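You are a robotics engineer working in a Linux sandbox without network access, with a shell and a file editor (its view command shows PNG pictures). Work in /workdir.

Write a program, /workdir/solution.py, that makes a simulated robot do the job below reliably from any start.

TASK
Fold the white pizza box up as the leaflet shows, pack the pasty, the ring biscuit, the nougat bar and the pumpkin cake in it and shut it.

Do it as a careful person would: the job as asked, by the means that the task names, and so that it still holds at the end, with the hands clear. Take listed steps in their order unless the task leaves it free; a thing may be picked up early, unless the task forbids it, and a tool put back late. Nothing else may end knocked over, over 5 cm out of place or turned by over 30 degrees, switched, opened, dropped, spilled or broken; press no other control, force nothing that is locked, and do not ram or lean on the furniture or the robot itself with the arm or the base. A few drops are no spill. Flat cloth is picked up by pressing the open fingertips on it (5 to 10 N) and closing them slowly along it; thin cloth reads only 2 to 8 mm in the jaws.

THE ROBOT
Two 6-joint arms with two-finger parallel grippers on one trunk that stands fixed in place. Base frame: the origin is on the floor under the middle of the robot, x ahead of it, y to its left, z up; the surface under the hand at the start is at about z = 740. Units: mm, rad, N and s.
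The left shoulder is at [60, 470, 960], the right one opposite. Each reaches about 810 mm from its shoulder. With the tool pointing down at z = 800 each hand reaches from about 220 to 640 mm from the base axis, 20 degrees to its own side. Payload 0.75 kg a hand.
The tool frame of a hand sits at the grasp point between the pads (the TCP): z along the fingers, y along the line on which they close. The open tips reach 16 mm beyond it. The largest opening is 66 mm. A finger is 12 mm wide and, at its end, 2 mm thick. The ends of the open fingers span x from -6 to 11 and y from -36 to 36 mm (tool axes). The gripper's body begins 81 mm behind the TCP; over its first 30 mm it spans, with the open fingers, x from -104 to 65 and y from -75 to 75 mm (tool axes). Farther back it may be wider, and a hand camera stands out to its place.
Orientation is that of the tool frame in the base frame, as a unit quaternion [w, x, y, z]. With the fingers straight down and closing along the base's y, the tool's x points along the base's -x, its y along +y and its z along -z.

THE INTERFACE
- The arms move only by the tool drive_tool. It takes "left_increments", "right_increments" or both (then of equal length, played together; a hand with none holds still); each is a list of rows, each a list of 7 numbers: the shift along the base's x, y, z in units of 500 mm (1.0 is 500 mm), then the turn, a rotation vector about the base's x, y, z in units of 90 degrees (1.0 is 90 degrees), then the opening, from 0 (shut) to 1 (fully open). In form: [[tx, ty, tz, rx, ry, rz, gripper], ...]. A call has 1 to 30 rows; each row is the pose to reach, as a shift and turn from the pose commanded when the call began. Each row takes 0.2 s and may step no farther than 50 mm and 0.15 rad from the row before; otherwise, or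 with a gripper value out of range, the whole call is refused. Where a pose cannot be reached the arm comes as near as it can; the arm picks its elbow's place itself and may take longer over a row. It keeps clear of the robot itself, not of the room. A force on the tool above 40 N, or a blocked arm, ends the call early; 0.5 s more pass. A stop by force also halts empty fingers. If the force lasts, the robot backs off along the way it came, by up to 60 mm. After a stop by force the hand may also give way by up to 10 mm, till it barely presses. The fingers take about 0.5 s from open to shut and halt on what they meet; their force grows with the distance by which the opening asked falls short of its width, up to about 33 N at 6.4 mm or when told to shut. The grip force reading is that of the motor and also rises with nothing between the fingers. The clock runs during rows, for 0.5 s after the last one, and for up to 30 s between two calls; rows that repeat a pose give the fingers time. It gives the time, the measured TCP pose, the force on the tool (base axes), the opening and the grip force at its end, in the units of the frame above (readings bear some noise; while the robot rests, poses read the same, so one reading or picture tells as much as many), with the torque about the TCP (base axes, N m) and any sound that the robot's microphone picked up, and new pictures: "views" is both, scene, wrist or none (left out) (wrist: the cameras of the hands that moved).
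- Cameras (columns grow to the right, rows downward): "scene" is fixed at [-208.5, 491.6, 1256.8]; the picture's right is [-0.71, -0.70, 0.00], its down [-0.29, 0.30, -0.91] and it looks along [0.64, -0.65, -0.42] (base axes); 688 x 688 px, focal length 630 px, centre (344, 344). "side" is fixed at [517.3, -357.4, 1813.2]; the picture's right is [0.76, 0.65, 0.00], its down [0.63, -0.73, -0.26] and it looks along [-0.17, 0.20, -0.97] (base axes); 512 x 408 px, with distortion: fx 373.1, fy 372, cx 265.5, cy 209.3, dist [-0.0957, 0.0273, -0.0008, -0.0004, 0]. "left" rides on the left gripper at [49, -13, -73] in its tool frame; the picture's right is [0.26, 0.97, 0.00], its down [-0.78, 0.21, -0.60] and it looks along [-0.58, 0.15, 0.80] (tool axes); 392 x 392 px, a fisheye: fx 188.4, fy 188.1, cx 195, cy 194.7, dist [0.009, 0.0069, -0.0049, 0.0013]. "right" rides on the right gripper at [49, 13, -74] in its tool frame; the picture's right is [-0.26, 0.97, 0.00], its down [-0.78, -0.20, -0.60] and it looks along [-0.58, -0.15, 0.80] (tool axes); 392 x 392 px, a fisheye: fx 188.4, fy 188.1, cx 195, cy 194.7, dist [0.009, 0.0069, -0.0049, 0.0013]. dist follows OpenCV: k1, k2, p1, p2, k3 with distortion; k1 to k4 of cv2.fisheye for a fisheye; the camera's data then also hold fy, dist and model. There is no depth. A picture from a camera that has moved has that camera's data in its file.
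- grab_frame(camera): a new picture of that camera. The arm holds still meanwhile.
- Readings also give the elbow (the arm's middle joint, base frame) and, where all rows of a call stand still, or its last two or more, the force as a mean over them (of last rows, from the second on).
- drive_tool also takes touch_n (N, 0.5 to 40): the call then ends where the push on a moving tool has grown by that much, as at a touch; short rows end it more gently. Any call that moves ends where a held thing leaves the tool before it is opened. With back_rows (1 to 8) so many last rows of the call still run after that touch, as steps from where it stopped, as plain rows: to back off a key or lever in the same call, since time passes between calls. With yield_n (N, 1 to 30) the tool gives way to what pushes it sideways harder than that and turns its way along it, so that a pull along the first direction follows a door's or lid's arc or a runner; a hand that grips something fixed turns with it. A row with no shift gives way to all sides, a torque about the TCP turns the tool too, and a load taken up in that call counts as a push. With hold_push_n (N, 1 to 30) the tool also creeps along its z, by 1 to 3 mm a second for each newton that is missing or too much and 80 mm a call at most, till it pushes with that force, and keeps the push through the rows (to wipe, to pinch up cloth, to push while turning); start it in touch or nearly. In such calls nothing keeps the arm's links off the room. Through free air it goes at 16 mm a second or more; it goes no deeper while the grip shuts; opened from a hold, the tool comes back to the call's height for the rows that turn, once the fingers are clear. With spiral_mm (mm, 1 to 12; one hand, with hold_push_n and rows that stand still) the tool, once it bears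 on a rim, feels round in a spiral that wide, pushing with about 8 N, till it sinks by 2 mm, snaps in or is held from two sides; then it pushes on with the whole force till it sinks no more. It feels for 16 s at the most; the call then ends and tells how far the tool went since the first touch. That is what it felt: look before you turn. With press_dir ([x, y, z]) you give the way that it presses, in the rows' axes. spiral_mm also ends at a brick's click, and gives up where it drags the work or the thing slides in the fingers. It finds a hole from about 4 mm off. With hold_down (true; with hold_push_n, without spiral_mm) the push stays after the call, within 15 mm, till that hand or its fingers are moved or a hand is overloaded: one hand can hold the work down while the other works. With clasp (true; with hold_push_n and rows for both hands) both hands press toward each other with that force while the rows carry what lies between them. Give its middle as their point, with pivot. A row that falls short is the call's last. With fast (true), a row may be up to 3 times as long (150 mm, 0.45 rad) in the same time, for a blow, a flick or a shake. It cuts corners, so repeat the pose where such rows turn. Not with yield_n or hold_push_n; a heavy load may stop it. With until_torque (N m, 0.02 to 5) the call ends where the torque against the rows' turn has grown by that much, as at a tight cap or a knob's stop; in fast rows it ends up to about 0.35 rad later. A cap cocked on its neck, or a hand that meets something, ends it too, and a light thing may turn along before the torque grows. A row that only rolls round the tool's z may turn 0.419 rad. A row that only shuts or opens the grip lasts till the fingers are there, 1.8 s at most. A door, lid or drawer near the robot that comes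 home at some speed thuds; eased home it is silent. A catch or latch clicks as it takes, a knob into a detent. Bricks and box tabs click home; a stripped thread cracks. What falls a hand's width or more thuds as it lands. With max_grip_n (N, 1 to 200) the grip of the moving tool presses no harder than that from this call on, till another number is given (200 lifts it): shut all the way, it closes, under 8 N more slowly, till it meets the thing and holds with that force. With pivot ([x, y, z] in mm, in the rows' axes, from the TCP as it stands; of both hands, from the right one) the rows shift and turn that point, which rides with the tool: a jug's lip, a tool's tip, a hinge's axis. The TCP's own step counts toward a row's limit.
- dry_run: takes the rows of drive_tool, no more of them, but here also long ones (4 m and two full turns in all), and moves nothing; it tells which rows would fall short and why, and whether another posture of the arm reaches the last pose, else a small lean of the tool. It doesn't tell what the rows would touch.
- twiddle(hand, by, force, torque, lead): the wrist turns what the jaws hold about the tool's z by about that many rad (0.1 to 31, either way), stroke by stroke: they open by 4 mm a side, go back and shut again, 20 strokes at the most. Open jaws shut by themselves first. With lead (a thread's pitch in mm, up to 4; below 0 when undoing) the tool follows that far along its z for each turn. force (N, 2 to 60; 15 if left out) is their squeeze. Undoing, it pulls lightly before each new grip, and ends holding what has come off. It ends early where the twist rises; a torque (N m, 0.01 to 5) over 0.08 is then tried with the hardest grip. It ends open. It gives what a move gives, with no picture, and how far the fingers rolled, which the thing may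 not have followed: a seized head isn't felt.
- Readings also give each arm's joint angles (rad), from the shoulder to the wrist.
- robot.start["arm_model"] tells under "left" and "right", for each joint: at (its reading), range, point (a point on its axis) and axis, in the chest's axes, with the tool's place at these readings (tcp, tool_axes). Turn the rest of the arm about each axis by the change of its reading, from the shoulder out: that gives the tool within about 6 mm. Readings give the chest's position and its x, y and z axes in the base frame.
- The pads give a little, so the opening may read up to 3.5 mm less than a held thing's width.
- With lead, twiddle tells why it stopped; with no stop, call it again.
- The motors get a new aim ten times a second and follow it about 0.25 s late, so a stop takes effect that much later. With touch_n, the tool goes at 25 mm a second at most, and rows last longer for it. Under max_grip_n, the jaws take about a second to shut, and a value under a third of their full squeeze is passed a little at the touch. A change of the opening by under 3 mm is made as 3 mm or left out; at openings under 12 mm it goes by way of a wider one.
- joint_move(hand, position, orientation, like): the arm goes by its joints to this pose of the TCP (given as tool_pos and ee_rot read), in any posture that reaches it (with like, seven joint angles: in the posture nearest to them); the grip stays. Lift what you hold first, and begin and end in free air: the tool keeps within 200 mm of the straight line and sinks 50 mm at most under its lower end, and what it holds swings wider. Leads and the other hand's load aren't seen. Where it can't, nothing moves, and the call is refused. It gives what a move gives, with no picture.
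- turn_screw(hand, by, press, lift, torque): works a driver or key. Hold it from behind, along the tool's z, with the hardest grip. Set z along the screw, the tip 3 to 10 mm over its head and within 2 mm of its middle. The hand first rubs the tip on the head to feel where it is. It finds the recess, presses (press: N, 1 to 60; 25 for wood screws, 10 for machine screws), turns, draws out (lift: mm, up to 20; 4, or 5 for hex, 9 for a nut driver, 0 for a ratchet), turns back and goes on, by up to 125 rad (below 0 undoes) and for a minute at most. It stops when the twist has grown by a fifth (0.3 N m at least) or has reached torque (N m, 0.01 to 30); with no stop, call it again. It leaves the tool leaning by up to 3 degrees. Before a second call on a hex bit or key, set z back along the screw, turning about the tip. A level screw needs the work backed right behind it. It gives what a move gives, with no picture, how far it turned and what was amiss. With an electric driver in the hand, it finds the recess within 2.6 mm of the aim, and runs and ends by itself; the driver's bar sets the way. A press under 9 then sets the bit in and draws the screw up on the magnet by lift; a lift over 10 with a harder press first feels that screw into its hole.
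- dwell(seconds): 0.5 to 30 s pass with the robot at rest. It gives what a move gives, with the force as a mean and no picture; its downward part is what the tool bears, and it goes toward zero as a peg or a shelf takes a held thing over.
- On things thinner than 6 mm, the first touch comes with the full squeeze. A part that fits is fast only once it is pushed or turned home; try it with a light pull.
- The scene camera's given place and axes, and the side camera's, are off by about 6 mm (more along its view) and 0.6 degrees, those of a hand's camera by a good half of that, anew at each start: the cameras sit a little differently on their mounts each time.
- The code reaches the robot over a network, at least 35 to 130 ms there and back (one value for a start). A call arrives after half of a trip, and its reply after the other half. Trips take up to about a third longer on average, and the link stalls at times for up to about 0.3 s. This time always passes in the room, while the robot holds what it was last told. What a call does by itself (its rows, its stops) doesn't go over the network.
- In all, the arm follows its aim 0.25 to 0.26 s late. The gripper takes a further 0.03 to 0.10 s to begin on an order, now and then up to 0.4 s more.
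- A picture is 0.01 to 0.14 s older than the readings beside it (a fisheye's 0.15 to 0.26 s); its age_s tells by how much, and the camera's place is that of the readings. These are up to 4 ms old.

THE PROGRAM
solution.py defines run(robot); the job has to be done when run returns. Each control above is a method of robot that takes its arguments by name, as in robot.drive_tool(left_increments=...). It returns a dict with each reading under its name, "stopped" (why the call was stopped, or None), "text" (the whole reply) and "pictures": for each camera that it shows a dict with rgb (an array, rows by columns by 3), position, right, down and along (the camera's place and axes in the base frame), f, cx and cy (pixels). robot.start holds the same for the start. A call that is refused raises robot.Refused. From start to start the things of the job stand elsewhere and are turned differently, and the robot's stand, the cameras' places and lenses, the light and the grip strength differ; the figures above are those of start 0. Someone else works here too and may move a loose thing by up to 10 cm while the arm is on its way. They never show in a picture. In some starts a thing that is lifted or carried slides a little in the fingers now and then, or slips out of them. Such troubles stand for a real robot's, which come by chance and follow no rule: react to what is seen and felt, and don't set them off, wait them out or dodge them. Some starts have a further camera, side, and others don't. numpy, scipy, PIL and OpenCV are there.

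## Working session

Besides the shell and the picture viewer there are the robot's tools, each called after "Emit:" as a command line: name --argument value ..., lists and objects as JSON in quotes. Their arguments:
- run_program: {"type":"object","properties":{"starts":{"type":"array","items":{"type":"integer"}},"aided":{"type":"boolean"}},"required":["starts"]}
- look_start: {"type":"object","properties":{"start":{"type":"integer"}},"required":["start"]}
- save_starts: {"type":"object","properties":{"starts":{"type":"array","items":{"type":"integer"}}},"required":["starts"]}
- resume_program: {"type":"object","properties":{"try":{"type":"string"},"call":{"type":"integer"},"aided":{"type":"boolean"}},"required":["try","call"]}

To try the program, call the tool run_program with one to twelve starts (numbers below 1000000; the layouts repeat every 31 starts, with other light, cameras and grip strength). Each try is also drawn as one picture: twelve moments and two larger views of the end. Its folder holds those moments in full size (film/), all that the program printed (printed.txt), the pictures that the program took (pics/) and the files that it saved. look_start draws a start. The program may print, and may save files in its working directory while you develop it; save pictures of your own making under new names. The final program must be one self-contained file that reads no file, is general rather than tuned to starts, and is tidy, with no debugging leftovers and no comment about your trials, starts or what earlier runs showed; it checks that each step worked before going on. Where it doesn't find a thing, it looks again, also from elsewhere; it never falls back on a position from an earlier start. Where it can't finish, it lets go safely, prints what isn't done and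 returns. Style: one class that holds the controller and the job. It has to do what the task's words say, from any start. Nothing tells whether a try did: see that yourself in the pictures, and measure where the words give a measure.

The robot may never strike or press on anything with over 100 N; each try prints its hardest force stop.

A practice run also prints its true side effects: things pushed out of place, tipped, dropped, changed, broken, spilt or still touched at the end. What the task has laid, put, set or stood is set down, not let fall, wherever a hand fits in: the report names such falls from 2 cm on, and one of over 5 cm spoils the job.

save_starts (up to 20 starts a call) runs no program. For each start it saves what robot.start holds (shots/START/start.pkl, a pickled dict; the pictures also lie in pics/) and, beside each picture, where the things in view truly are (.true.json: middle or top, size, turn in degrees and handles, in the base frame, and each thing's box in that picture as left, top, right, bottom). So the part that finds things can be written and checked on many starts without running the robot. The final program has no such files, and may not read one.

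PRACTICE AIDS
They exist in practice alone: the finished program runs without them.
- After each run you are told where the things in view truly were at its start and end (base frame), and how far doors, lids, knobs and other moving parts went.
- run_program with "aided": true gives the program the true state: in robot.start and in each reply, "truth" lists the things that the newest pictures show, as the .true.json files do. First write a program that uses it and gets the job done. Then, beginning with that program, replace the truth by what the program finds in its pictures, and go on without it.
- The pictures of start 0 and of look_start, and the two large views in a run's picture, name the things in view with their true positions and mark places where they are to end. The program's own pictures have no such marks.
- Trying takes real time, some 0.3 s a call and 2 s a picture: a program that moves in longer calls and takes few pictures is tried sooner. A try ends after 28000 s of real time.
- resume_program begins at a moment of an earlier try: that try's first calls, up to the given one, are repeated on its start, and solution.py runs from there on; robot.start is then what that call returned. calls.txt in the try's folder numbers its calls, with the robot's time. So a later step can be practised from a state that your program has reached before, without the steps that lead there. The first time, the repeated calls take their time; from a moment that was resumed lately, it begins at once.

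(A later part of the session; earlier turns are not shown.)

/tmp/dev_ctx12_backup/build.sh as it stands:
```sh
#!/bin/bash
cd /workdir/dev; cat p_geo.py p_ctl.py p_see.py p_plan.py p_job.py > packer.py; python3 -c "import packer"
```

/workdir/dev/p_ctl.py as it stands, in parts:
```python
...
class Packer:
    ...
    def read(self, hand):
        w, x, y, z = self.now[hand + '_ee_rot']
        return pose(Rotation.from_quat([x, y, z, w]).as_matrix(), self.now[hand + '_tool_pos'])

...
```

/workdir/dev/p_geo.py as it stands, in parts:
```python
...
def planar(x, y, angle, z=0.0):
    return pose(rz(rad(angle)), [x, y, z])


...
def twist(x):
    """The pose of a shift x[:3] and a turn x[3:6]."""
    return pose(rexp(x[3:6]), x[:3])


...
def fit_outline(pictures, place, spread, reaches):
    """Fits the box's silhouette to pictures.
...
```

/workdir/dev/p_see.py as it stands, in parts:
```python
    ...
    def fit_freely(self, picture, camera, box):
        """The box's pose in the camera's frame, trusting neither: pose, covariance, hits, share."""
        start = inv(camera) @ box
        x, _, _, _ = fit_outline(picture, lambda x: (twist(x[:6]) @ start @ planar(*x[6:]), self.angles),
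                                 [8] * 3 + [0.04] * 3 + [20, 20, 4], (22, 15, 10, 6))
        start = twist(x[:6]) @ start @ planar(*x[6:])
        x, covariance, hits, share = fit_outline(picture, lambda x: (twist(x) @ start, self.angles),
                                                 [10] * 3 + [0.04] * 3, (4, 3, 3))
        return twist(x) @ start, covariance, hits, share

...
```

```bash
cd /workdir/dev; python - <<'E'
s=open('p_see.py').read()
s=s.replace("fit_outline(picture, lambda x: (twist(x[:6]) @ start @ planar(*x[6:]), self.angles),","fit_outline([picture], lambda x: ([twist(x[:6]) @ start @ planar(*x[6:])], self.angles),")
s=s.replace("fit_outline(picture, lambda x: (twist(x) @ start, self.angles),","fit_outline([picture], lambda x: ([twist(x) @ start], self.angles),")
open('p_see.py','w').write(s)
E
./build.sh; sed -n 345,520p p_geo.py; cat p_ctl.py
```

```text
def scooping(x, z):
    """The left hand leaning outward beside the right one, its lower fingertip so far beyond the wall top's crease."""
    return crease('wall top') @ astride(x, 72, z, -38, -OPEN, -1, 18)


def pinching(name, turn, z=0):
    """The fingers on both faces of a standing wall."""
    if name == 'front wall':
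        return crease(name) @ astride(-3, 0, 26 + z, 0, 0, turn)
    return crease(name) @ astride(0.1 * (26 + z), 0, 26 + z, -6, 0, turn)


def holding_side(z=0):
    """The left hand on the near side wall, leaning toward the front."""
    return crease('front wall') @ abreast(-62 + 0.6 * z, HALF_WIDTH, 28 + z, 38)


def holding_wing(angle, z=0):
    """The right hand on the near wing, close to the lid's crease, with the back wall raised by an angle."""
    T = crease('back wall') @ abreast(0, 0, 0, -np.interp(angle, [0, 10, 20, 45, 85], [0, 3, 8, 25, 46]))
    T[:3, 3] = apply(panel_poses({'back wall': angle})['lid'], [-87.1, -192, 26]) - z * T[:3, 2]
    return T


def behind_lid(turn, x, z, lean=-45):
    """The right hand behind the box, its upper fingertip leading."""
    return crease('back wall') @ astride(x, 0, z, lean, OPEN, turn)


def before_wall(x, z, lean=45):
    """The left hand in front of the box, its fingertips side by side."""
    return crease('front wall') @ abreast(x, 0, z, lean)


def on_flap(gape, bend, off=3, out=24):
    """The left fingertips on the outside of the flap, with the lid still open by so many degrees."""
    flap = panel_poses({'back wall': 90, 'lid': 90 - gape, 'lid flap': bend})['lid flap'] @ crease('lid flap')
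    x, _, z = apply(inv(crease('front wall')) @ flap, [out, 0, -off])
    return before_wall(x, z)


def holding_food(lean):
    """Tool pose in a food's frame (x along it, the origin under its middle), the fingers on its long sides."""
    R = ry(rad(lean)) @ DOWN
    return pose(R, [0, 0, 10.5] - R @ (TIP - [0, 0, 7]))


def laying(name, lean, place):
    """The poses in which the hand, so leaning, can lay a food at a place in the box without touching the walls."""
    poses = [planar(*place, angle, CARD) @ holding_food(lean) for angle in (90, -90)]
    points = [apply(T, hand_points(FOODS[name][1] + 4)) for T in poses]
    return [T for T, p in zip(poses, points) if np.abs(p[p[:, 2] < WALL + 3, :2]).max() < 88]


def free_places(name, packed):
    """Places in the box that leave room for a food and the fingers, beginning with those next to its own."""
    length, width, _, own = FOODS[name]
    places = np.array(own) + sorted(product(range(-96, 97, 6), repeat=2), key=norm)
    free = (np.abs(places) < [78 - width / 2, 84 - length / 2]).all(1)
    for other, T in packed.items():
        points = np.array(list(product(range(-40, 41, 4), repeat=2)))
        points = apply(T, lifted(points[food_shape(other, *points.T)], 0))[:, :2]
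        free &= (np.abs(points - places[:, None]) > [width / 2 + 11, length / 2 + 3]).any(2).all(1)
    return places[free]


# ---------------------------------------------------------------- pictures

def camera_pose(picture):
    u, _, v = np.linalg.svd(np.array([picture['right'], picture['down'], picture['along']], float).T)
    return pose(u @ v, picture['position'])


def project(picture, X):
    """Pixels of points given in the camera's frame."""
    if picture.get('model') == 'fisheye':
        k = picture['dist']
        r = np.hypot(X[..., 0], X[..., 1]) + 1e-9
        t = np.minimum(np.arctan2(r, X[..., 2]), 1.5)
        scale = t * np.polyval([k[3], k[2], k[1], k[0], 1], t * t) / r
        x, y = X[..., 0] * scale, X[..., 1] * scale
    else:
        z = np.maximum(X[..., 2], 1.0)
        x, y = X[..., 0] / z, X[..., 1] / z
        if picture.get('model'):
            k1, k2, p1, p2, k3 = picture['dist']
            r2 = np.minimum(x * x + y * y, 1.5)
            scale = np.polyval([k3, k2, k1, 1], r2)
            x, y = (x * scale + 2 * p1 * x * y + p2 * (r2 + 2 * x * x),
                    y * scale + p1 * (r2 + 2 * y * y) + 2 * p2 * x * y)
    return np.stack([picture['f'] * x + picture['cx'], picture.get('fy', picture['f']) * y + picture['cy']], -1)


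def in_view(picture, px, margin=6):
    rows, columns = picture['rgb'].shape[:2]
    inside = (px > margin).all(-1) & (px[..., 0] < columns - 1 - margin) & (px[..., 1] < rows - 1 - margin)
    return inside & (map_coordinates(picture['clear'], [px[..., 1], px[..., 0]], order=0) > 0)


def clear_part(picture, tool, gap):
    """The part of a hand camera's picture that its own gripper doesn't hide; tool is in the camera's frame."""
    clear = np.zeros(picture['rgb'].shape[:2], np.uint8)
    cv2.circle(clear, (int(picture['cx']), int(picture['cy'])), 203, 1, -1)
    for side in (1, -1):
        corners = FINGER * [1, side, 1] + [0, side * gap / 2, 0]
        edges = np.linspace(corners[:-4], corners[4:], 5).reshape(-1, 3)
        cv2.fillConvexPoly(clear, cv2.convexHull(np.int32(project(picture, apply(tool, edges)))), 0)
    rail = project(picture, apply(tool, [[0, y, -66] for y in np.linspace(-110, 110, 23)]))
    cv2.fillPoly(clear, [np.int32(np.vstack([rail, [[rail[-1, 0], 999], [rail[0, 0], 999]]]))], 0)
    return cv2.erode(clear, np.ones((7, 7), np.uint8))


def blank_out(picture, T, outline):
    """Takes a polygon, given in the frame T (as the camera sees it), out of a picture's clear part."""
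    points = apply(T, dense(outline))
    px = project(picture, points[points[:, 2] > 0])
    if len(px) > 2:
        cv2.fillPoly(picture['clear'], [np.int32(px)], 0)


def sample(image, px):
    return map_coordinates(image, [px[..., 1], px[..., 0]], order=1, mode='nearest')


def top_view(picture, camera, frame, xs, ys):
    """The picture laid on the x-y plane of a frame (rows follow ys), and where it shows that plane."""
    px = project(picture, apply(inv(camera) @ frame, lifted(np.dstack(np.meshgrid(xs, ys)), 0))).astype(np.float32)
    image = cv2.remap(picture['rgb'].astype(np.float32), px[..., 0], px[..., 1], cv2.INTER_LINEAR)
    return image, in_view(picture, px)


def box_mask(picture, T, angles, zoom=2):
    """The box's silhouette, T being its pose in the camera's frame."""
    mask = np.zeros(np.array(picture['rgb'].shape[:2]) * zoom, np.uint8)
    for name, P in panel_poses(angles).items():
        px = (project(picture, apply(T @ P, FACES[name])) + 0.5) * zoom - 0.5
        cv2.fillPoly(mask, [np.int32(np.clip(px, -9000, 9000) * 8)], 1, shift=3)
    return mask


def masked(views, box, angles, inside=False):
    """The views with only that part left clear which lies outside the box's silhouette, or inside it."""
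    def part(picture, camera):
        return cv2.erode(np.uint8(box_mask(picture, inv(camera) @ box, angles, 1) == inside), np.ones((7, 7)))

    return [(dict(picture, clear=picture['clear'] & part(picture, camera)), camera) for picture, camera in views]


def rim_points(T, angles, panel, points):
    P = T @ np.array(list(panel_poses(angles).values()))
    return np.einsum('nij,nj->ni', P[panel, :3, :3], points) + P[panel, :3, 3]


def silhouette(picture, T, angles):
    """Points of the panels' rims that lie on the silhouette: panel, place in the blank, pixel, outward normal."""
    eyes = np.array([inv(T @ P)[2, 3] for P in panel_poses(angles).values()])
    points = np.c_[RIM_POINT, np.where(eyes[RIM_PANEL] > 1, CARD - 0.3, 0.3)]
    seen = rim_points(T, angles, RIM_PANEL, points)
    px = project(picture, seen)
    ahead = project(picture, rim_points(T, angles, RIM_PANEL, points + lifted(RIM_DIRECTION, 0))) - px
    normal = unit(np.c_[ahead[:, 1], -ahead[:, 0]])
    mask = box_mask(picture, T, angles).astype(np.float32)
    cover = sample(mask, (px[:, None] + normal[:, None] * np.array([-6, -4, -2, 2, 4, 6])[:, None] + 0.25) * 2)
    before, behind = cover[:, :3].mean(1), cover[:, 3:].mean(1)
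    normal *= np.sign(before - behind)[:, None]
    spaced = np.diff(np.floor(np.cumsum(norm(ahead, axis=1)) * 2), prepend=-1) > 0
    steep = unit(seen) @ T[:3, 2] < -0.36
    ok = (np.abs(before - behind) > 0.9) & in_view(picture, px) & spaced & steep
    return RIM_PANEL[ok], points[ok], px[ok], normal[ok]


def card_edges(picture, px, normal, reach):
    """Along each normal, the offset of the clearest step from white card to table, and whether there is one."""
    s = np.arange(-reach - 4, reach + 4.01, 0.5)


class Trouble(Exception):
    """A step can't be done or didn't work."""


class Packer:
    """Controls both arms and does the job."""

    def __init__(self, robot):
        self.robot = robot
        self.now = {}                                     # the latest readings
        self.note(robot.start)
        self.errors = {hand: np.zeros(18) for hand in SIGN}
        self.mount = {hand: inv(self.read(hand)) @ camera_pose(robot.start['pictures'][hand]) for hand in SIGN}
        self.command = {hand: self.read(hand) for hand in SIGN}
        self.aim = {hand: self.read(hand) for hand in SIGN}
        self.opening = {hand: OPEN for hand in SIGN}
        self.drift = {hand: np.zeros(6) for hand in SIGN}  # which way each joint went last, -1 to 1
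        self.bias = {hand: np.zeros(6) for hand in SIGN}
        self.unsure = set(SIGN)                           # hands whose commanded pose is known only roughly
        self.heard = ''
        self.wary = 0                                     # more room to ask for, after a step went wrong
        self.box = None
        self.angles = {}                                  # of the creases that were worked on
        self.doubt = {}                                   # by how much these may be off
        self.edge, self.leaflet, self.tray = None, None, None
        self.tray_home = None
        self.foods = {}                                   # the poses of those that are still to be packed
        self.packed = {}                                  # those of the others, in the box's frame
        self.held = None                                  # the place and the tool pose for the food in the left hand

    # ------------------------------------------------------------ moving the arms

    def note(self, reply):
        self.now.update({key: value for key, value in reply.items() if key != 'pictures'})

    def call(self, control, **arguments):
        try:
            reply = getattr(self.robot, control)(**arguments)
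        except self.robot.Refused as refusal:
            raise Trouble(f'{control} was refused') from refusal
        self.note(reply)
        self.heard += reply.get('heard') or ''
        return reply

    def read(self, hand):
        w, x, y, z = self.now[hand + '_ee_rot']
        return pose(Rotation.from_quat([x, y, z, w]).as_matrix(), self.now[hand + '_tool_pos'])

    def gap(self, hand):
        return self.now[hand + '_finger_gap']

    def joints(self, hand):
        """The joint readings, refined by the finer reading of the tool's position."""
        q = np.delete(self.now[hand + '_joint angles'], 2)
        J, miss = jacobian(hand, q), self.now[hand + '_tool_pos'] - forward(hand, q)[:3, 3]
        return q + J.T @ np.linalg.solve(J @ J.T + 400 * np.eye(3), miss)

    def tool(self, hand):
        return true_tool(hand, self.joints(hand), self.errors[hand])

    def camera(self, hand, q=None):
        errors = self.errors[hand]
        return true_tool(hand, self.joints(hand) if q is None else q, errors) @ self.mount[hand] @ twist(errors[12:])

    def reach(self, hand, T):
        """Joint readings at which the tool truly is at T, or None."""
        errors = self.errors[hand]
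        q = inverse(hand, inv(twist(errors[6:12])) @ T)
        if q is None:
            return None
        q -= errors[:6]
        return q if ((q > LIMITS[:, 0] + 0.05) & (q < LIMITS[:, 1] - 0.05)).all() and q[2] > 0.35 else None

    def solve(self, hand, T):
        q = self.reach(hand, T)
        if q is None:
            raise Trouble(f'the {hand} hand can not reach {T[:3, 3].round()}')
        return q

    def strain(self, hand, path):
        """How far the wrist has to roll for a path; infinite where the arm can't follow it."""
        qs = [self.reach(hand, T) for T in path]
        if any(q is None or q[4] < 0.1 for q in qs) or np.ptp([q[5] for q in qs]) > 3.3:
            return np.inf
        return max(abs(q[5]) for q in qs)

    def slack(self, hand, path):
        """How far the joints keep from their limits on a path that the arm can follow."""
        qs = np.array([self.reach(hand, T) for T in path])
        return min((qs - LIMITS[:, 0]).min(), (LIMITS[:, 1] - qs).min()) - 0.05

    def synchronise(self, hand):
        """Rises a little by a joint move, after which the commanded pose is known exactly."""
        T = planar(0, 0, 0, 10) @ self.read(hand)
        x, y, z, w = Rotation.from_matrix(T[:3, :3]).as_quat()
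        with suppress(Trouble):
            self.call('joint_move', hand=hand, position=T[:3, 3].tolist(), orientation=[w, x, y, z],
                      like=list(self.now[hand + '_joint angles']))
            self.command[hand], self.aim[hand] = T, self.tool(hand)
            self.unsure.discard(hand)

    def drive(self, hand, commands, openings, **options):
        """Sends commanded poses as rows.

        Card sliding out of the fingers stops a call too, but is no reason to give up the move.
        """
        rows, last = [], self.command[hand]
        for T, opening in zip(commands, openings):
            rows += [(step, opening) for step in between(last, T, 45, 0.14)]
            last = T
        while rows:
            start, part = self.command[hand], rows[:30]
            increments = [[*((T[:3, 3] - start[:3, 3]) / 500), *(rlog(T[:3, :3] @ start[:3, :3].T) / (np.pi / 2)),
                           float(np.clip(opening / OPEN, 0, 1))] for T, opening in part]
            reply = self.call('drive_tool', **{hand + '_increments': increments}, **options)
            stopped = reply['stopped'] or ('out of reach' if 'out of reach' in reply['text'] else None)
            if not stopped:
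                (self.command[hand], self.opening[hand]), rows = part[-1], rows[30:]
                continue
            row = re.search(r'row (\d+)', stopped)
            done = min(int(row[1]), len(part)) if row else len(part)
            self.opening[hand], kept = part[done - 1][1], self.command[OTHER[hand]]
            for each in SIGN if 'left the tool' in stopped else [hand]:
                self.command[each] = forward(each, self.joints(each) - SAG * levers(each, self.joints(each)))
                self.unsure.add(each)
            if 'left the tool' not in stopped:
                raise Trouble(f'the {hand} hand was held up')
            if apart(kept, self.command[OTHER[hand]])[0] > 8:
                self.drive(OTHER[hand], [kept], [self.opening[OTHER[hand]]])
            last = rows[min(done, len(rows) - 1)]
            rows = [(T, last[1]) for T in between(self.command[hand], last[0], 45, 0.14)] + rows[done + 1:]

    def follow(self, hand, path, openings=None, press=None, onward=False, learn=False, **options):
        """Takes the tool along true poses, making up for the joints' sag and friction.

        press is the downward force for each pose (or one for all); onward starts from the last aim instead of
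        from where the tool is; learn corrects later moves by how this one ended.
        """
        openings = [self.opening[hand]] * len(path) if openings is None else list(openings)
        previous = self.solve(hand, self.aim[hand]) if onward else self.joints(hand)
        commands, run = [], np.zeros(6)
        for T, force in zip(path, np.broadcast_to(0 if press is None else press, len(path))):
            q = self.solve(hand, T)
            step, previous = q - previous, q
            self.drift[hand] = np.clip(self.drift[hand] + step / 0.0012, -1, 1)
            run = np.where(run * step < 0, 0, run) + step
            lever = levers(hand, q)
            band = (BAND + [0, 0.023 * lever[1], 0, 0, 0, 0]) * (1 if press is None else 0.7)
            aim = q - SAG * lever + self.bias[hand] - jacobian(hand, q)[2] * force / 1000 / STIFFNESS
            commands.append(forward(hand, aim + band * self.drift[hand]))
        self.aim[hand] = path[-1]
        if press is None:
            self.drift[hand] *= 0.3
            commands += [commands[-1], forward(hand, aim + band * self.drift[hand])]
            openings += openings[-1:] * 2
        self.drive(hand, commands, openings, **options)
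        if learn:
            self.bias[hand] += np.clip(q - self.joints(hand), -0.01, 0.01) * 0.6 * (np.abs(run) > 0.002)

    def line(self, hand, T, opening=None, step=25, hold=0, **options):
        start = self.aim[hand] if options.get('onward') else self.tool(hand)
        path = between(start, T, step, 0.09) + [T] * hold
        self.follow(hand, path, None if opening is None else [opening] * len(path), **options)

    def settle(self, hand, T, tolerance=1.0):
        for _ in range(3):
            if norm((self.tool(hand) - T)[:2, 3]) > tolerance:
                self.follow(hand, [T], learn=True)

    def travel(self, hand, T, opening=None, over=100):
        """Goes to T, crossing at least so high above the table."""
        here = self.tool(hand)
        opening = self.opening[hand] if opening is None else opening
        over = max(over, self.height() + 40) if hand == 'right' else over
        if norm((T - here)[:2, 3]) < 60 and apart(here, T)[1] < 0.6:
            self.line(hand, T, opening)
        else:
            first, last = here.copy(), T.copy()
            first[2, 3], last[2, 3] = max(here[2, 3], TABLE + over), max(T[2, 3], TABLE + over)
            q0 = self.reach(hand, first)
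            q0, q1 = self.joints(hand) if q0 is None else q0, self.solve(hand, last)
            n = int(max(apart(first, last)[0] / 35, np.abs(q1 - q0).max() / 0.12)) + 1
            path = []
            for s in np.linspace(0, 1, n + 1):
                F = true_tool(hand, q0 + (q1 - q0) * s, self.errors[hand])
                level = planar(0, 0, 0, first[2, 3] + (last - first)[2, 3] * s - F[2, 3]) @ F
                path.append(F if self.reach(hand, level) is None else level)
            path = [blend(here, path[0], 0.5)] + path + [blend(last, T, 0.5), T]
            self.follow(hand, path, [self.opening[hand]] * 2 + [opening] * (len(path) - 2))
        if apart(self.tool(hand), T)[0] > 15:
            raise Trouble(f'the {hand} hand was held up on its way')

    def escape(self, hand):
        """Lets go of the card and rises from wherever the hand is; if it leans on one fingertip, it stands up first."""
        T, gap = self.tool(hand), self.gap(hand)
        roll, opening = np.arcsin(T[2, 1]), min(gap + (20 if hand == 'right' else 10), OPEN)
        opening = 0 if hand == 'left' and self.held else opening
        foot = apply(T, TIP - [0, np.sign(roll) * gap / 2, 0])
        with suppress(Trouble):
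            if hand == 'right' and abs(roll) > 0.2 and foot[2] < TABLE + 9:
                openings, opening = np.linspace(gap, OPEN, 12), OPEN
                path = [pose(T[:3, :3] @ rx(-np.sign(T[2, 2]) * roll * s), foot) @ pose(p=[0, np.sign(roll) * g / 2, 0] - TIP)
                        for s, g in zip(np.linspace(0, 1, 12), openings)]
                self.follow(hand, path, openings, press=5)
        with suppress(Trouble):
            if T[2, 3] < TABLE + 130:
                self.follow(hand, [raised(self.tool(hand), z) for z in (2, 2, 2, *range(10, 101, 15))], [opening] * 10)
        self.synchronise(hand)

    def park(self, hand):
        T = pose(DOWN, [330, -350 * SIGN[hand], TABLE + 250])
        if apart(self.tool(hand), T)[0] > 30:
            self.travel(hand, T, over=160)
```

```bash
cd /workdir/dev; cat p_plan.py; sed -n 1,280p p_job.py
```

```text
    # ------------------------------------------------------------ finding room for the work

    def off_tray(self, points):
        """How far points (last but one axis) keep from the tray."""
        return (np.abs(apply(inv(self.tray), points)) - [TRAY[0] / 2, TRAY[1] / 2, 14]).max(-1).min(-1)

    def off_leaflet(self, points):
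        """How far points keep from the leaflet, which leans back."""
        x, y, z = np.moveaxis(apply(inv(self.leaflet), points), -1, 0)
        return np.maximum(0.45 * z - x, np.abs(y) - LEAFLET / 2).min(-1)

    def room_for_box(self, boxes, overhang):
        """The room that the box has at each of these places, if it may stand out over the table's edge so far."""
        rim = rim_points(np.eye(4), self.angles, RIM_PANEL, lifted(RIM_POINT, 1))[::7]
        points = apply_all(boxes, rim)
        bearing = apply_all(boxes, lifted([[-90, 90], [-90, -320]], 0))[..., 0].min(1) - self.edge + overhang
        platform = np.where(rim[:, 2] > 15, points[..., 0] - PLATFORM_FRONT - 18, np.inf).min(1)
        return np.minimum.reduce([self.off_tray(points) - 6, self.off_leaflet(points) - 6, bearing, platform])

    def room_for_hand(self, hand, boxes, poses):
        """The room and reach that a hand has for poses in the box's frame, at each of these places of the box."""
        outline = np.vstack([apply(T, hand_points(OPEN, 2)) for T in poses])
        points = apply_all(boxes, outline)
        tools = boxes[:, None] @ np.array(poses)
        wrists = tools[..., :3, 3] - HAND * tools[..., :3, 2] - SHOULDER[hand]
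        platform = np.where(points[..., 2] < PLATFORM_TOP + 22, points[..., 0] - PLATFORM_FRONT - 26, np.inf).min(1)
        bent = 150 * (wrist_bend(wrists, tools[..., :3, 2]).min(1) - 0.2)
        return np.minimum.reduce([self.off_leaflet(points) - 6, platform, 588 - norm(wrists, axis=2).max(1), bent])

    def handy(self, hand, poses):
        """Whether a hand has the reach and the room for poses in the base frame."""
        return self.best_way(hand, np.eye(4), {0: poses})[0] > -5

    def best_way(self, hand, box, ways):
        """Of several lists of poses in the box's frame, the one that suits a hand best: its room and its key."""
        best = (-np.inf, -np.inf, None)
        for key, poses in ways.items():
            path = [box @ T for T in poses]
            strain = self.strain(hand, path)
            if np.isfinite(strain):
                room = min(self.room_for_hand(hand, box[None], poses)[0], 200 * self.slack(hand, path) - 12)
                best = max(best, (min(room, 12) - strain, room, key), key=lambda item: item[0])
        return best[1:]

    def room_here(self, work, overhang=0):
        """The room for some work, given as each hand's ways of doing it, with the box where it is."""
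        return min(self.room_for_box(self.box[None], overhang)[0] + 6,
                   *(self.best_way(hand, self.box, ways)[0] for hand, ways in work.items()))

    def better_place(self, work, overhang=0):
        """The room at a better place for some work, and the way and the grip that take the box there; or None."""
        walls = [name for name in ('front wall', 'left side', 'right side') if self.angles.get(name, 0) > 65]
        turns = [heading(self.box), *(range(-30, 31, 5) if walls else [])]
        places = np.array(list(product(range(270, 531, 10), range(-340, 21, 12), turns)))
        boxes = np.array([planar(*place, TABLE) for place in places])
        room = np.minimum.reduce([self.room_for_box(boxes, overhang)] + [
            np.max([self.room_for_hand(hand, boxes, poses) for poses in ways.values()], 0) for hand, ways in work.items()])
        worth = np.minimum(room, 14) - 0.05 * norm((places - HOME) * [1, 1, 4], axis=1)
        present, tightest = self.room_here(work, overhang), min(self.room_for_box(self.box[None], overhang)[0], 0) - 5
        pinches = {(name, turn): pinching(name, turn) for name in walls for turn in (1, -1)}
        drags = {(None, turn): straddling('front wall', 140, turn, 0, 60) for turn in (1, -1) if not self.packed}
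        for i in np.argsort(-worth)[:300]:
            way = [self.box] + between(self.box, boxes[i], 14, 0.04)
            if (room[i] < present + 3 or self.room_for_box(np.array(way), overhang).min() < tightest
                    or any(self.best_way(hand, boxes[i], ways)[0] < min(room[i] - 1, 10) for hand, ways in work.items())):
                continue
            moves = [inv(self.box) @ box for box in way[::3] + way[-1:]]
            for grips in (pinches, drags if places[i, 2] == turns[0] else {}):
                margin, grip = self.best_way('right', self.box, {key: [M @ T for M in moves] for key, T in grips.items()})
                if margin > -5:
                    return room[i], way, grip
        return None

    def prospect(self, work, overhang=0):
        """How promising some work is: by the room that can be made for it, then by the room that there is."""
        room = self.room_here(work, overhang)
        return min(max(room, (self.better_place(work, overhang) or [room])[0]), 8) + (room > 0)

    def make_room(self, *focus, overhang=0, **work):
        """Finds the box and, if need be, slides it to where the hands can work. Returns the right hand's best way."""
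        for count in range(4):
            self.locate(*focus)
            room = self.room_here(work, overhang)
            better = self.better_place(work, overhang) if room < (-3 * count or self.wary) else None
            if better:
                self.say(f'move {self.box[:2, 3].round()} {heading(self.box):.0f} {better[1][-1][:2, 3]} {heading(better[1][-1]):.0f} {better[2][0]}')
                self.slide(better[1], *better[2])
            elif room > -12:
                return self.best_way('right', self.box, work['right'])[1] if 'right' in work else None
        raise Trouble('there is no room to work at the box')

    def slide(self, way, wall, turn):
        """Takes the box along a way: by a wall or, while it is flat, with the fingertips pressed on its base."""
        hand, start = 'right', self.box
        if wall:
            def at(box, z=0):
                return box @ pinching(wall, turn, z)

            wide = np.interp(self.angles[wall], [66, 86], [48, 28])
            self.travel(hand, at(start, 55), wide)
            self.line(hand, at(start), wide, learn=True)
            self.line(hand, at(start), 0, hold=3, onward=True, max_grip_n=16)
            self.follow(hand, [at(box) for box in way + way[-1:]])
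            self.line(hand, at(way[-1]), wide, hold=2, onward=True)
        else:
            def at(box, z=0):
                return box @ straddling('front wall', 140, turn, 0, 60, z)

            self.land(hand, partial(at, start), 60, 12)
            self.follow(hand, [at(box) for box in way + way[-1:]], press=12)
        self.box = way[-1]
        self.leave(hand, partial(at, self.box), 55)

    # ------------------------------------------------------------ working at a crease

    def land(self, hand, at, opening, force, high=75):
        """Sets a fingertip down and presses it on; at(height) gives the poses."""
        self.travel(hand, at(high), opening)
        self.line(hand, at(7), opening, step=18, learn=True)
        self.settle(hand, at(6))
        self.follow(hand, [at(z) for z in (3, 0, -1.5, -1.5, 0, 0)], press=np.array([0, 0, 0, 0, 0.6, 1]) * force)

    def leave(self, hand, at, high=75):
        self.follow(hand, [at(2), at(4), at(6)] + between(at(6), at(high), 25, 0.1))
        if hand in self.unsure:
            self.synchronise(hand)

    def work(self, at, way, force=PRESS, grip=15, pace=1.0):
        """Takes the right hand through (lean, opening) pairs with one fingertip pressed on; at gives the poses."""
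        steps = [way[0]] * 3
        for a, b in zip(way, way[1:]):
            n = int(np.abs(np.subtract(a, b)).max() / 4.5 / pace) + 1
            steps += list(np.linspace(a, b, n + 1)[1:])
        path = [at(*step) for step in steps[1:] + steps[-1:]]
        self.follow('right', path, [step[1] for step in steps], press=force, max_grip_n=grip)

    def on_box(self, poses, *fixed, **options):
        """The function poses, with its first arguments fixed and its results taken from the box to the base frame."""
        return lambda *rest: self.box @ poses(*fixed, *rest, **options)

    def stroke(self, name, at, length, inside, squeeze, peak):
        """Pinches a low panel's edge against the pressed fingertip and rolls the hand, which bends the crease.

        Returns the lean and the opening that the hand ends with.
        """
        hand, first, rest = 'right', -1.9, rad(max(self.angles[name], 0))
        flat = rest < rad(4)
        height, out = length * np.sin(rest), length * np.cos(rest)
        width = inside + out + height * np.tan(rad(first - 6))
        self.follow(hand, [at(first, width)] * 6, [width - (7 if flat else 3)] * 6, press=PRESS, onward=True,
                    max_grip_n=10 if flat else squeeze)
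        self.tell(f'close {width:.1f}', hand, name)
        gap = max(self.gap(hand), width - (4 if flat else 1))
        inside = max(inside + gap + 0.7 - width, 2)
        ahead = 0 if flat else np.arctan2(height, inside + out) - rad(first)

        def span(lean):
            a = ahead + rad(lean)
            return (inside * np.cos(a) + np.sqrt(length**2 - (inside * np.sin(a)) ** 2)) * np.cos(ahead)

        top = min(48, deg(np.arctan2(length * np.sin(rad(peak)), inside + length * np.cos(rad(peak))) - ahead) - 6)
        parts = [(np.linspace(first, top, 17)[1:], squeeze)]
        if flat:
            parts = [(first + np.cumsum([0.4, 0.4, 0.5, 0.5, 0.7, 0.9, 1.1, 1.3, 1.5, 1.5, 1.5, 1.7, 2]), 10),
                     (np.arange(14, 49, 2.0), squeeze)][:1 + (peak > 30)]
        for leans, grip in parts:
            widths = gap + span(leans) - span(first)
            self.follow(hand, [at(*step) for step in zip(leans, widths)], [widths[-1] - (6 if flat else 4)] * len(leans),
                        press=PRESS, onward=True, max_grip_n=grip)
            self.tell(f'roll {leans[-1]:.0f} {widths[-1]:.1f}', hand, name)
            if self.gap(hand) < widths[-1] - 4.5:
                break
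        self.expect(name, deg(rest) + 15, 18)
        return leans[-1], self.gap(hand)

    def pry(self):
        """Breaks the outer wall's top crease and spares the inner one next to it.

        The right hand only lifts the edge a little and holds the card down; a finger of the left one raises it.
        """
        name = 'wall top'
        self.expect(name, self.angles.get(name, 0.0), max(self.doubt.get(name, 0), 3))
        for _ in range(5):
            self.make_room((0, 100), right={0: [steadying(7, lean, OPEN) for lean in (-2, 19)]},
                           left={0: [scooping(*step) for step in ((95, 70), (42, 6), (3, 44))]})
            rest = self.angles[name]
            if rest > 24:
                return
            inside = 62 - 55.1 * np.cos(rad(rest))
            at, scoop = self.on_box(steadying, inside), self.on_box(scooping)
            self.land('right', partial(at, -1.9, OPEN), OPEN, PRESS)
            self.travel('left', scoop(95, 70), OPEN)
            self.line('left', scoop(68, 19), learn=True)
            self.settle('left', scoop(65, 15))
            grip = self.stroke(name, at, 55.1, inside, 8, 26) if rest < 15 else (-1.9, OPEN)
            if grip[0] < 8:
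                self.work(at, [grip, (12, grip[1])])
            self.follow('left', [scoop(*step) for step in ((60, 9), (56, 6), (51, 5), (46, 5), (43, 6), (42, 9))], press=0)
            self.tell('under', 'left', name)
            self.work(at, [(max(grip[0], 12), grip[1]), (13, OPEN), (19, OPEN)], EASY)
            for x, z in ((40, 17), (38, 24), (31, 32), (22, 38), (11, 42), (3, 44)):
                self.line('left', scoop(x, z), step=3, press=0, onward=True)
                self.tell(f'scoop {x} {z}', 'left', name)
            self.call('dwell', seconds=2)
            self.follow('left', [scoop(*step) for step in ((15, 42), (32, 38), (50, 34), (70, 40), (95, 80), (120, 130))],
                        onward=True)
            self.work(at, [(19, OPEN), (-1, OPEN)], EASY)
            self.leave('right', partial(at, -1, OPEN))
            self.expect(name, 38, 18)
        raise Trouble(f'the {name} does not come up')

    def sweep(self, name, at, length, inside, peak, hold):
        """Closes the outer finger under a half-raised panel and leans over with it, up to an angle."""
        way = [(-1, OPEN)]
        for angle in np.linspace(self.angles[name], peak, 8):
            lean = np.interp(angle, [64, 103, 145, 172], [-1, 38, 38, 20])
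            way.append((lean, min(pushing_gap(length, inside, angle, lean), OPEN)))
        self.work(at, way, grip=10)
        if hold:
            self.call('dwell', seconds=hold)
        self.tell(f'swept {way[-1][1]:.1f}', 'right', name)
        self.work(at, [way[-1], (np.interp(peak, [72, 111], [-1, 34]), min(way[-1][1] + 18, OPEN)), (-1, OPEN)], EASY)
        self.expect(name, max(self.angles[name], springback(peak)), 15)

    def fold(self, name, length, peak, least, hold=0, squeeze=5):
        """Bends a panel up from the table and on to a peak angle, till it springs back to no less than least."""
        before, foci, swept = -90, apply(crease(name), [[-45, 0, 0], [20, 0, 0]])[:, :2], False
        self.expect(name, self.angles.get(name, 0.0), max(self.doubt.get(name, 0), 3))
        for _ in range(12):
            turn = self.make_room(*foci, right=folding(name, length))
            rest, least = self.angles[name], least - 1.5 * swept
            if rest > least:
                return
            peak += swept * min(1.5 * (least + 1 - rest), 4)
            squeeze, before = squeeze + (rest < before + 5), rest
            inside = min(62 - length * np.cos(rad(rest)), length - 2, 45)
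            swept = rest >= 34 and (peak <= 115 + inside or inside > length - 7)
            at = self.on_box(straddling, name, inside, turn)
            slant, high = 0.3 * (name == 'front wall' and rest < 10), 100 if name == 'front wall' else 75
            self.land('right', partial(self.on_box(straddling, name, inside, turn, slant=slant), -1.9, OPEN), OPEN, PRESS, high)
            self.tell(f'down {inside:.1f} rest {rest:.0f}', 'right', name)
            if rest < 34:
                lean, gap = self.stroke(name, at, length, inside, squeeze, peak)
                self.work(at, [(lean, gap), (max(lean - 14, 0), min(gap + 9, OPEN)), (-1, OPEN)], EASY)
            else:
                self.sweep(name, at, length, inside, peak if swept else 115 + inside, hold * swept)
            self.leave('right', partial(at, -1, OPEN), high)
        raise Trouble(f'the {name} does not come up')

    def nudge(self, name):
        """Pushes a side wall upright again."""
        ways = {turn: [straddling(name, 32, turn, lean, 50) for lean in (-2, 16, 24, 32)] for turn in (1, -1)}
        self.expect(name, self.angles[name], 8)
        at = self.on_box(straddling, name, 32, self.make_room((0, 0), right=ways))
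        self.land('right', partial(at, -1, OPEN), OPEN, PRESS)
        self.sweep(name, at, WALL, 32, 97, 2)
        self.leave('right', partial(at, -1, OPEN))
        self.expect(name, 82, 8)

    def swing_ear(self, name, way):
        """Swings an ear in with one fingertip, turning about the other, which is pressed on the wall beside it."""
        ways = {turn: [at_ear(name, turn, *step) for step in way] for turn in (1, -1)}
        focus, side = crease(name)[:2, 3] * [0.3, 0.8], PANELS[name][0]
        if name not in self.angles:
            self.expect(name, 0.0, 15)
        turn = self.make_room(focus, right=ways)
        at, splay, high = self.on_box(at_ear, name, turn), -self.angles[name] - 4, 75
        if splay > 0:
            wide, high = self.on_box(at_ear, name, turn, out=min(8 + 0.6 * splay, 30)), 7
            self.land('right', partial(wide, *way[0]), OPEN, PRESS)
            self.work(wide, [way[0], (-5, 8), way[0]], grip=20)
            self.follow('right', [wide(*way[0], z) for z in (2, 4, 7)])
        self.land('right', partial(at, *way[0]), way[0][1], PRESS, high)
        self.tell('ear down', 'right', 'front wall')
        for leg in zip(way, way[1:]):
            self.work(at, leg, grip=20, pace=0.8)
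        self.call('dwell', seconds=4)
        self.tell('ear peak', 'right', 'front wall')
        self.work(at, [way[-1], (60, 12)], EASY, 20)
        self.leave('right', partial(at, 60, 12))
        self.expect(name, 87, 45)
        self.expect(side, self.angles[side], 2 * self.doubt[side] if self.doubt[side] > 1 else self.doubt[side])
        self.locate(focus)
        if self.angles[name] < 50:
            raise Trouble(f'the {name} did not stay in')
        self.angles[name] = 87

    def roll_over(self):
        """The right hand stands the front wall up, the left one hooks the inner wall down, the right one shuts it."""
        name = 'front wall'
        self.make_room((0, 50), right={0: [caging(32, -1, OPEN), caging(32, 45, 56), caging(4, 0, 6)]},
                       left={0: [hooking(-48, 84, OPEN), hooking(-48, 42, OPEN), hooking(-23, 14, 29)]})
        start = min(67 - 51.7 * np.cos(rad(self.angles[name])), 32)
        cage, hook = self.on_box(caging), self.on_box(hooking)

        def holding(lean, angle, inside=start):
            return lean, min(pushing_gap(51.7, inside, angle, lean), OPEN)

        self.expect('inner wall', self.angles.get('inner wall', 30), 25)
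        self.land('right', lambda z: cage(start - np.clip(0.3 * (z - 8), 0, 10), -1, OPEN, z), OPEN, PRESS, high=100)
        self.tell('down', 'right', name)
        self.work(partial(cage, start), [(-1, OPEN), holding(0, 58), holding(8, 68), holding(22, 76), holding(35, 82),
                                         holding(45, 85)], 17, 10)
        self.tell('held', 'right', name)
        self.travel('left', hook(-30, 120, OPEN), OPEN, over=130)
        self.line('left', hook(-48, 84, OPEN), learn=True)
        self.settle('left', hook(-48, 80, OPEN))
        beyond, force = np.zeros(3), 0
        for x, z, opening in ((-48, 64, 66), (-48, 52, 66), (-48, 45, 66), (-47, 39, 64), (-45, 33, 59), (-42, 28, 53),
                              (-37, 23, 45), (-30, 19, 37), (-25, 16, 31), (-23, 15, 29)):
            T = hook(x, z, opening)
            self.line('left', pose(p=beyond) @ T, opening, step=5, hold=1, press=force, onward=True, max_grip_n=20)
            lag = (self.tool('left') - T)[:3, 3]
            beyond[:2], force = np.clip(beyond - 0.5 * lag, -12, 12)[:2], np.clip(1.4 * (lag[2] - 2), 1, 17)
            self.tell(f'{x} {z} {force:.0f}', 'left', name)
        if lag[2] > 22:
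            raise Trouble('the inner wall does not go down')
        steps = [(inside, *holding(45, 87, inside)) for inside in np.linspace(start, 36, 5)]
        self.follow('right', [cage(*step) for step in steps], [step[2] for step in steps], press=4, onward=True)
        self.work(partial(cage, 36), [holding(lean, 88, 36) for lean in (45, 30, 15, 0)], 10)
        self.tell('upright', 'right', name)
        steps = ((-27, 18, 40), (-30, 26, 46), (-28, 36, 52), (-24, 48, 54), (-18, 64, 54), (-8, 90, 54), (20, 140, 54))
        self.follow('left', [hook(*step) for step in steps], [step[2] for step in steps], onward=True)
        self.park('left')
        self.tell('left away', 'right', name)
        for inside in (29, 23, 18, 14):
            self.line('right', cage(inside, 0, inside + 1.5), inside + 1.5, step=3, hold=1, press=4, onward=True,
                      max_grip_n=20)
            self.tell(f'a {inside}', 'right', name)
        self.click(cage)

    def click(self, cage):
        """Squeezes the doubled front wall and rocks it, until its tabs drop into their slots."""
        for lean in (0, -3, -6, 0, None, 0, 5, 10, 0, None, 0, -6, 0, None, 0, -9, 0, 7, 0, None):
            gap = self.gap('right')
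            if lean is None:
                self.line('right', cage(gap + 5, 0, gap + 8), gap + 8, step=2, hold=3, press=2, onward=True)
            else:
                T = cage(gap * np.cos(rad(lean)) - 2, lean, gap, max(-gap * np.sin(rad(lean)), 0))
                self.line('right', T, 0, step=3, hold=2, press=2, onward=True, max_grip_n=200)
            self.tell(f'r {lean}', 'right', 'front wall')
            if not lean and 'click' in self.heard:
                break
        self.line('right', cage(17, 0, 30, 1), 30, hold=2, onward=True)
        self.leave('right', partial(cage, 17, 0, 30))

    def lock_front(self):
        if 'click' not in self.heard:
            self.roll_over()
        if 'click' not in self.heard:
            raise Trouble('the tabs of the inner wall did not click')
        for name in PANELS:
            if name in ('front wall', 'wall top', 'inner wall') or 'side' in name or 'front ear' in name:
                self.expect(name, 90, 0.5)

    def raise_back(self):
        """Lifts the lid by a wing, which bends the back wall up, while the left hand holds the box down."""
        self.make_room((0, -60), right={0: [holding_wing(0), holding_wing(85)]}, left={0: [holding_side()]})
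        wing, side = self.on_box(holding_wing), self.on_box(holding_side)
        self.travel('right', wing(0, 55), 34)
        self.travel('left', side(60), 34, over=130)
        for hand, T, grip in (('left', side(), 20), ('right', wing(0), 18)):
            self.line(hand, T, 34, learn=True)
            self.settle(hand, T)
            self.line(hand, T, 0, hold=3, onward=True, max_grip_n=grip)
        self.follow('left', [side()] * 3, press=[4, 8, 12], onward=True)
        for angle in (10, 20, 32, 45, 60, 75, 85):
            self.line('right', wing(angle), onward=True, step=4)
            self.tell(f'{angle}', 'right', 'back wall')
        self.call('dwell', seconds=3)
        self.follow('right', [wing(angle) for angle in range(85, 49, -5)], onward=True)
        self.line('right', wing(50), 34, hold=2, onward=True)
        self.leave('right', partial(wing, 50), 60)
        self.follow('left', [side()] * 3, press=[8, 4, 0], onward=True)
        self.line('left', side(), 34, hold=2, onward=True)
        self.leave('left', side, 60)
        self.expect('back wall', 26, 15)
        self.expect('lid', 0, 6)
        self.locate((0, -100), (0, -200))
        if self.angles['back wall'] + self.angles['lid'] < 12:
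            raise Trouble('the back wall did not come up')

    # ------------------------------------------------------------ packing

    def plan_grasp(self, name):
        """A place in the box for a food, and the most upright poses in which the left hand takes and lays it; or None."""
        length, width, _, _ = FOODS[name]
        places = free_places(name, self.packed)
        for place, lean in product([*places[:1], *places[10::25]], (0, 10, -10, 16, -16, 21, -21, 26, -26, 30, -30)):
            lays = [self.box @ T for T in laying(name, lean, place) if self.within_reach(self.box @ T)]
            takes = [self.foods[name] @ planar(0, 0, angle) @ holding_food(lean)
                     for angle in range(0, 360, 180 if length > width else 20) if lays]
```

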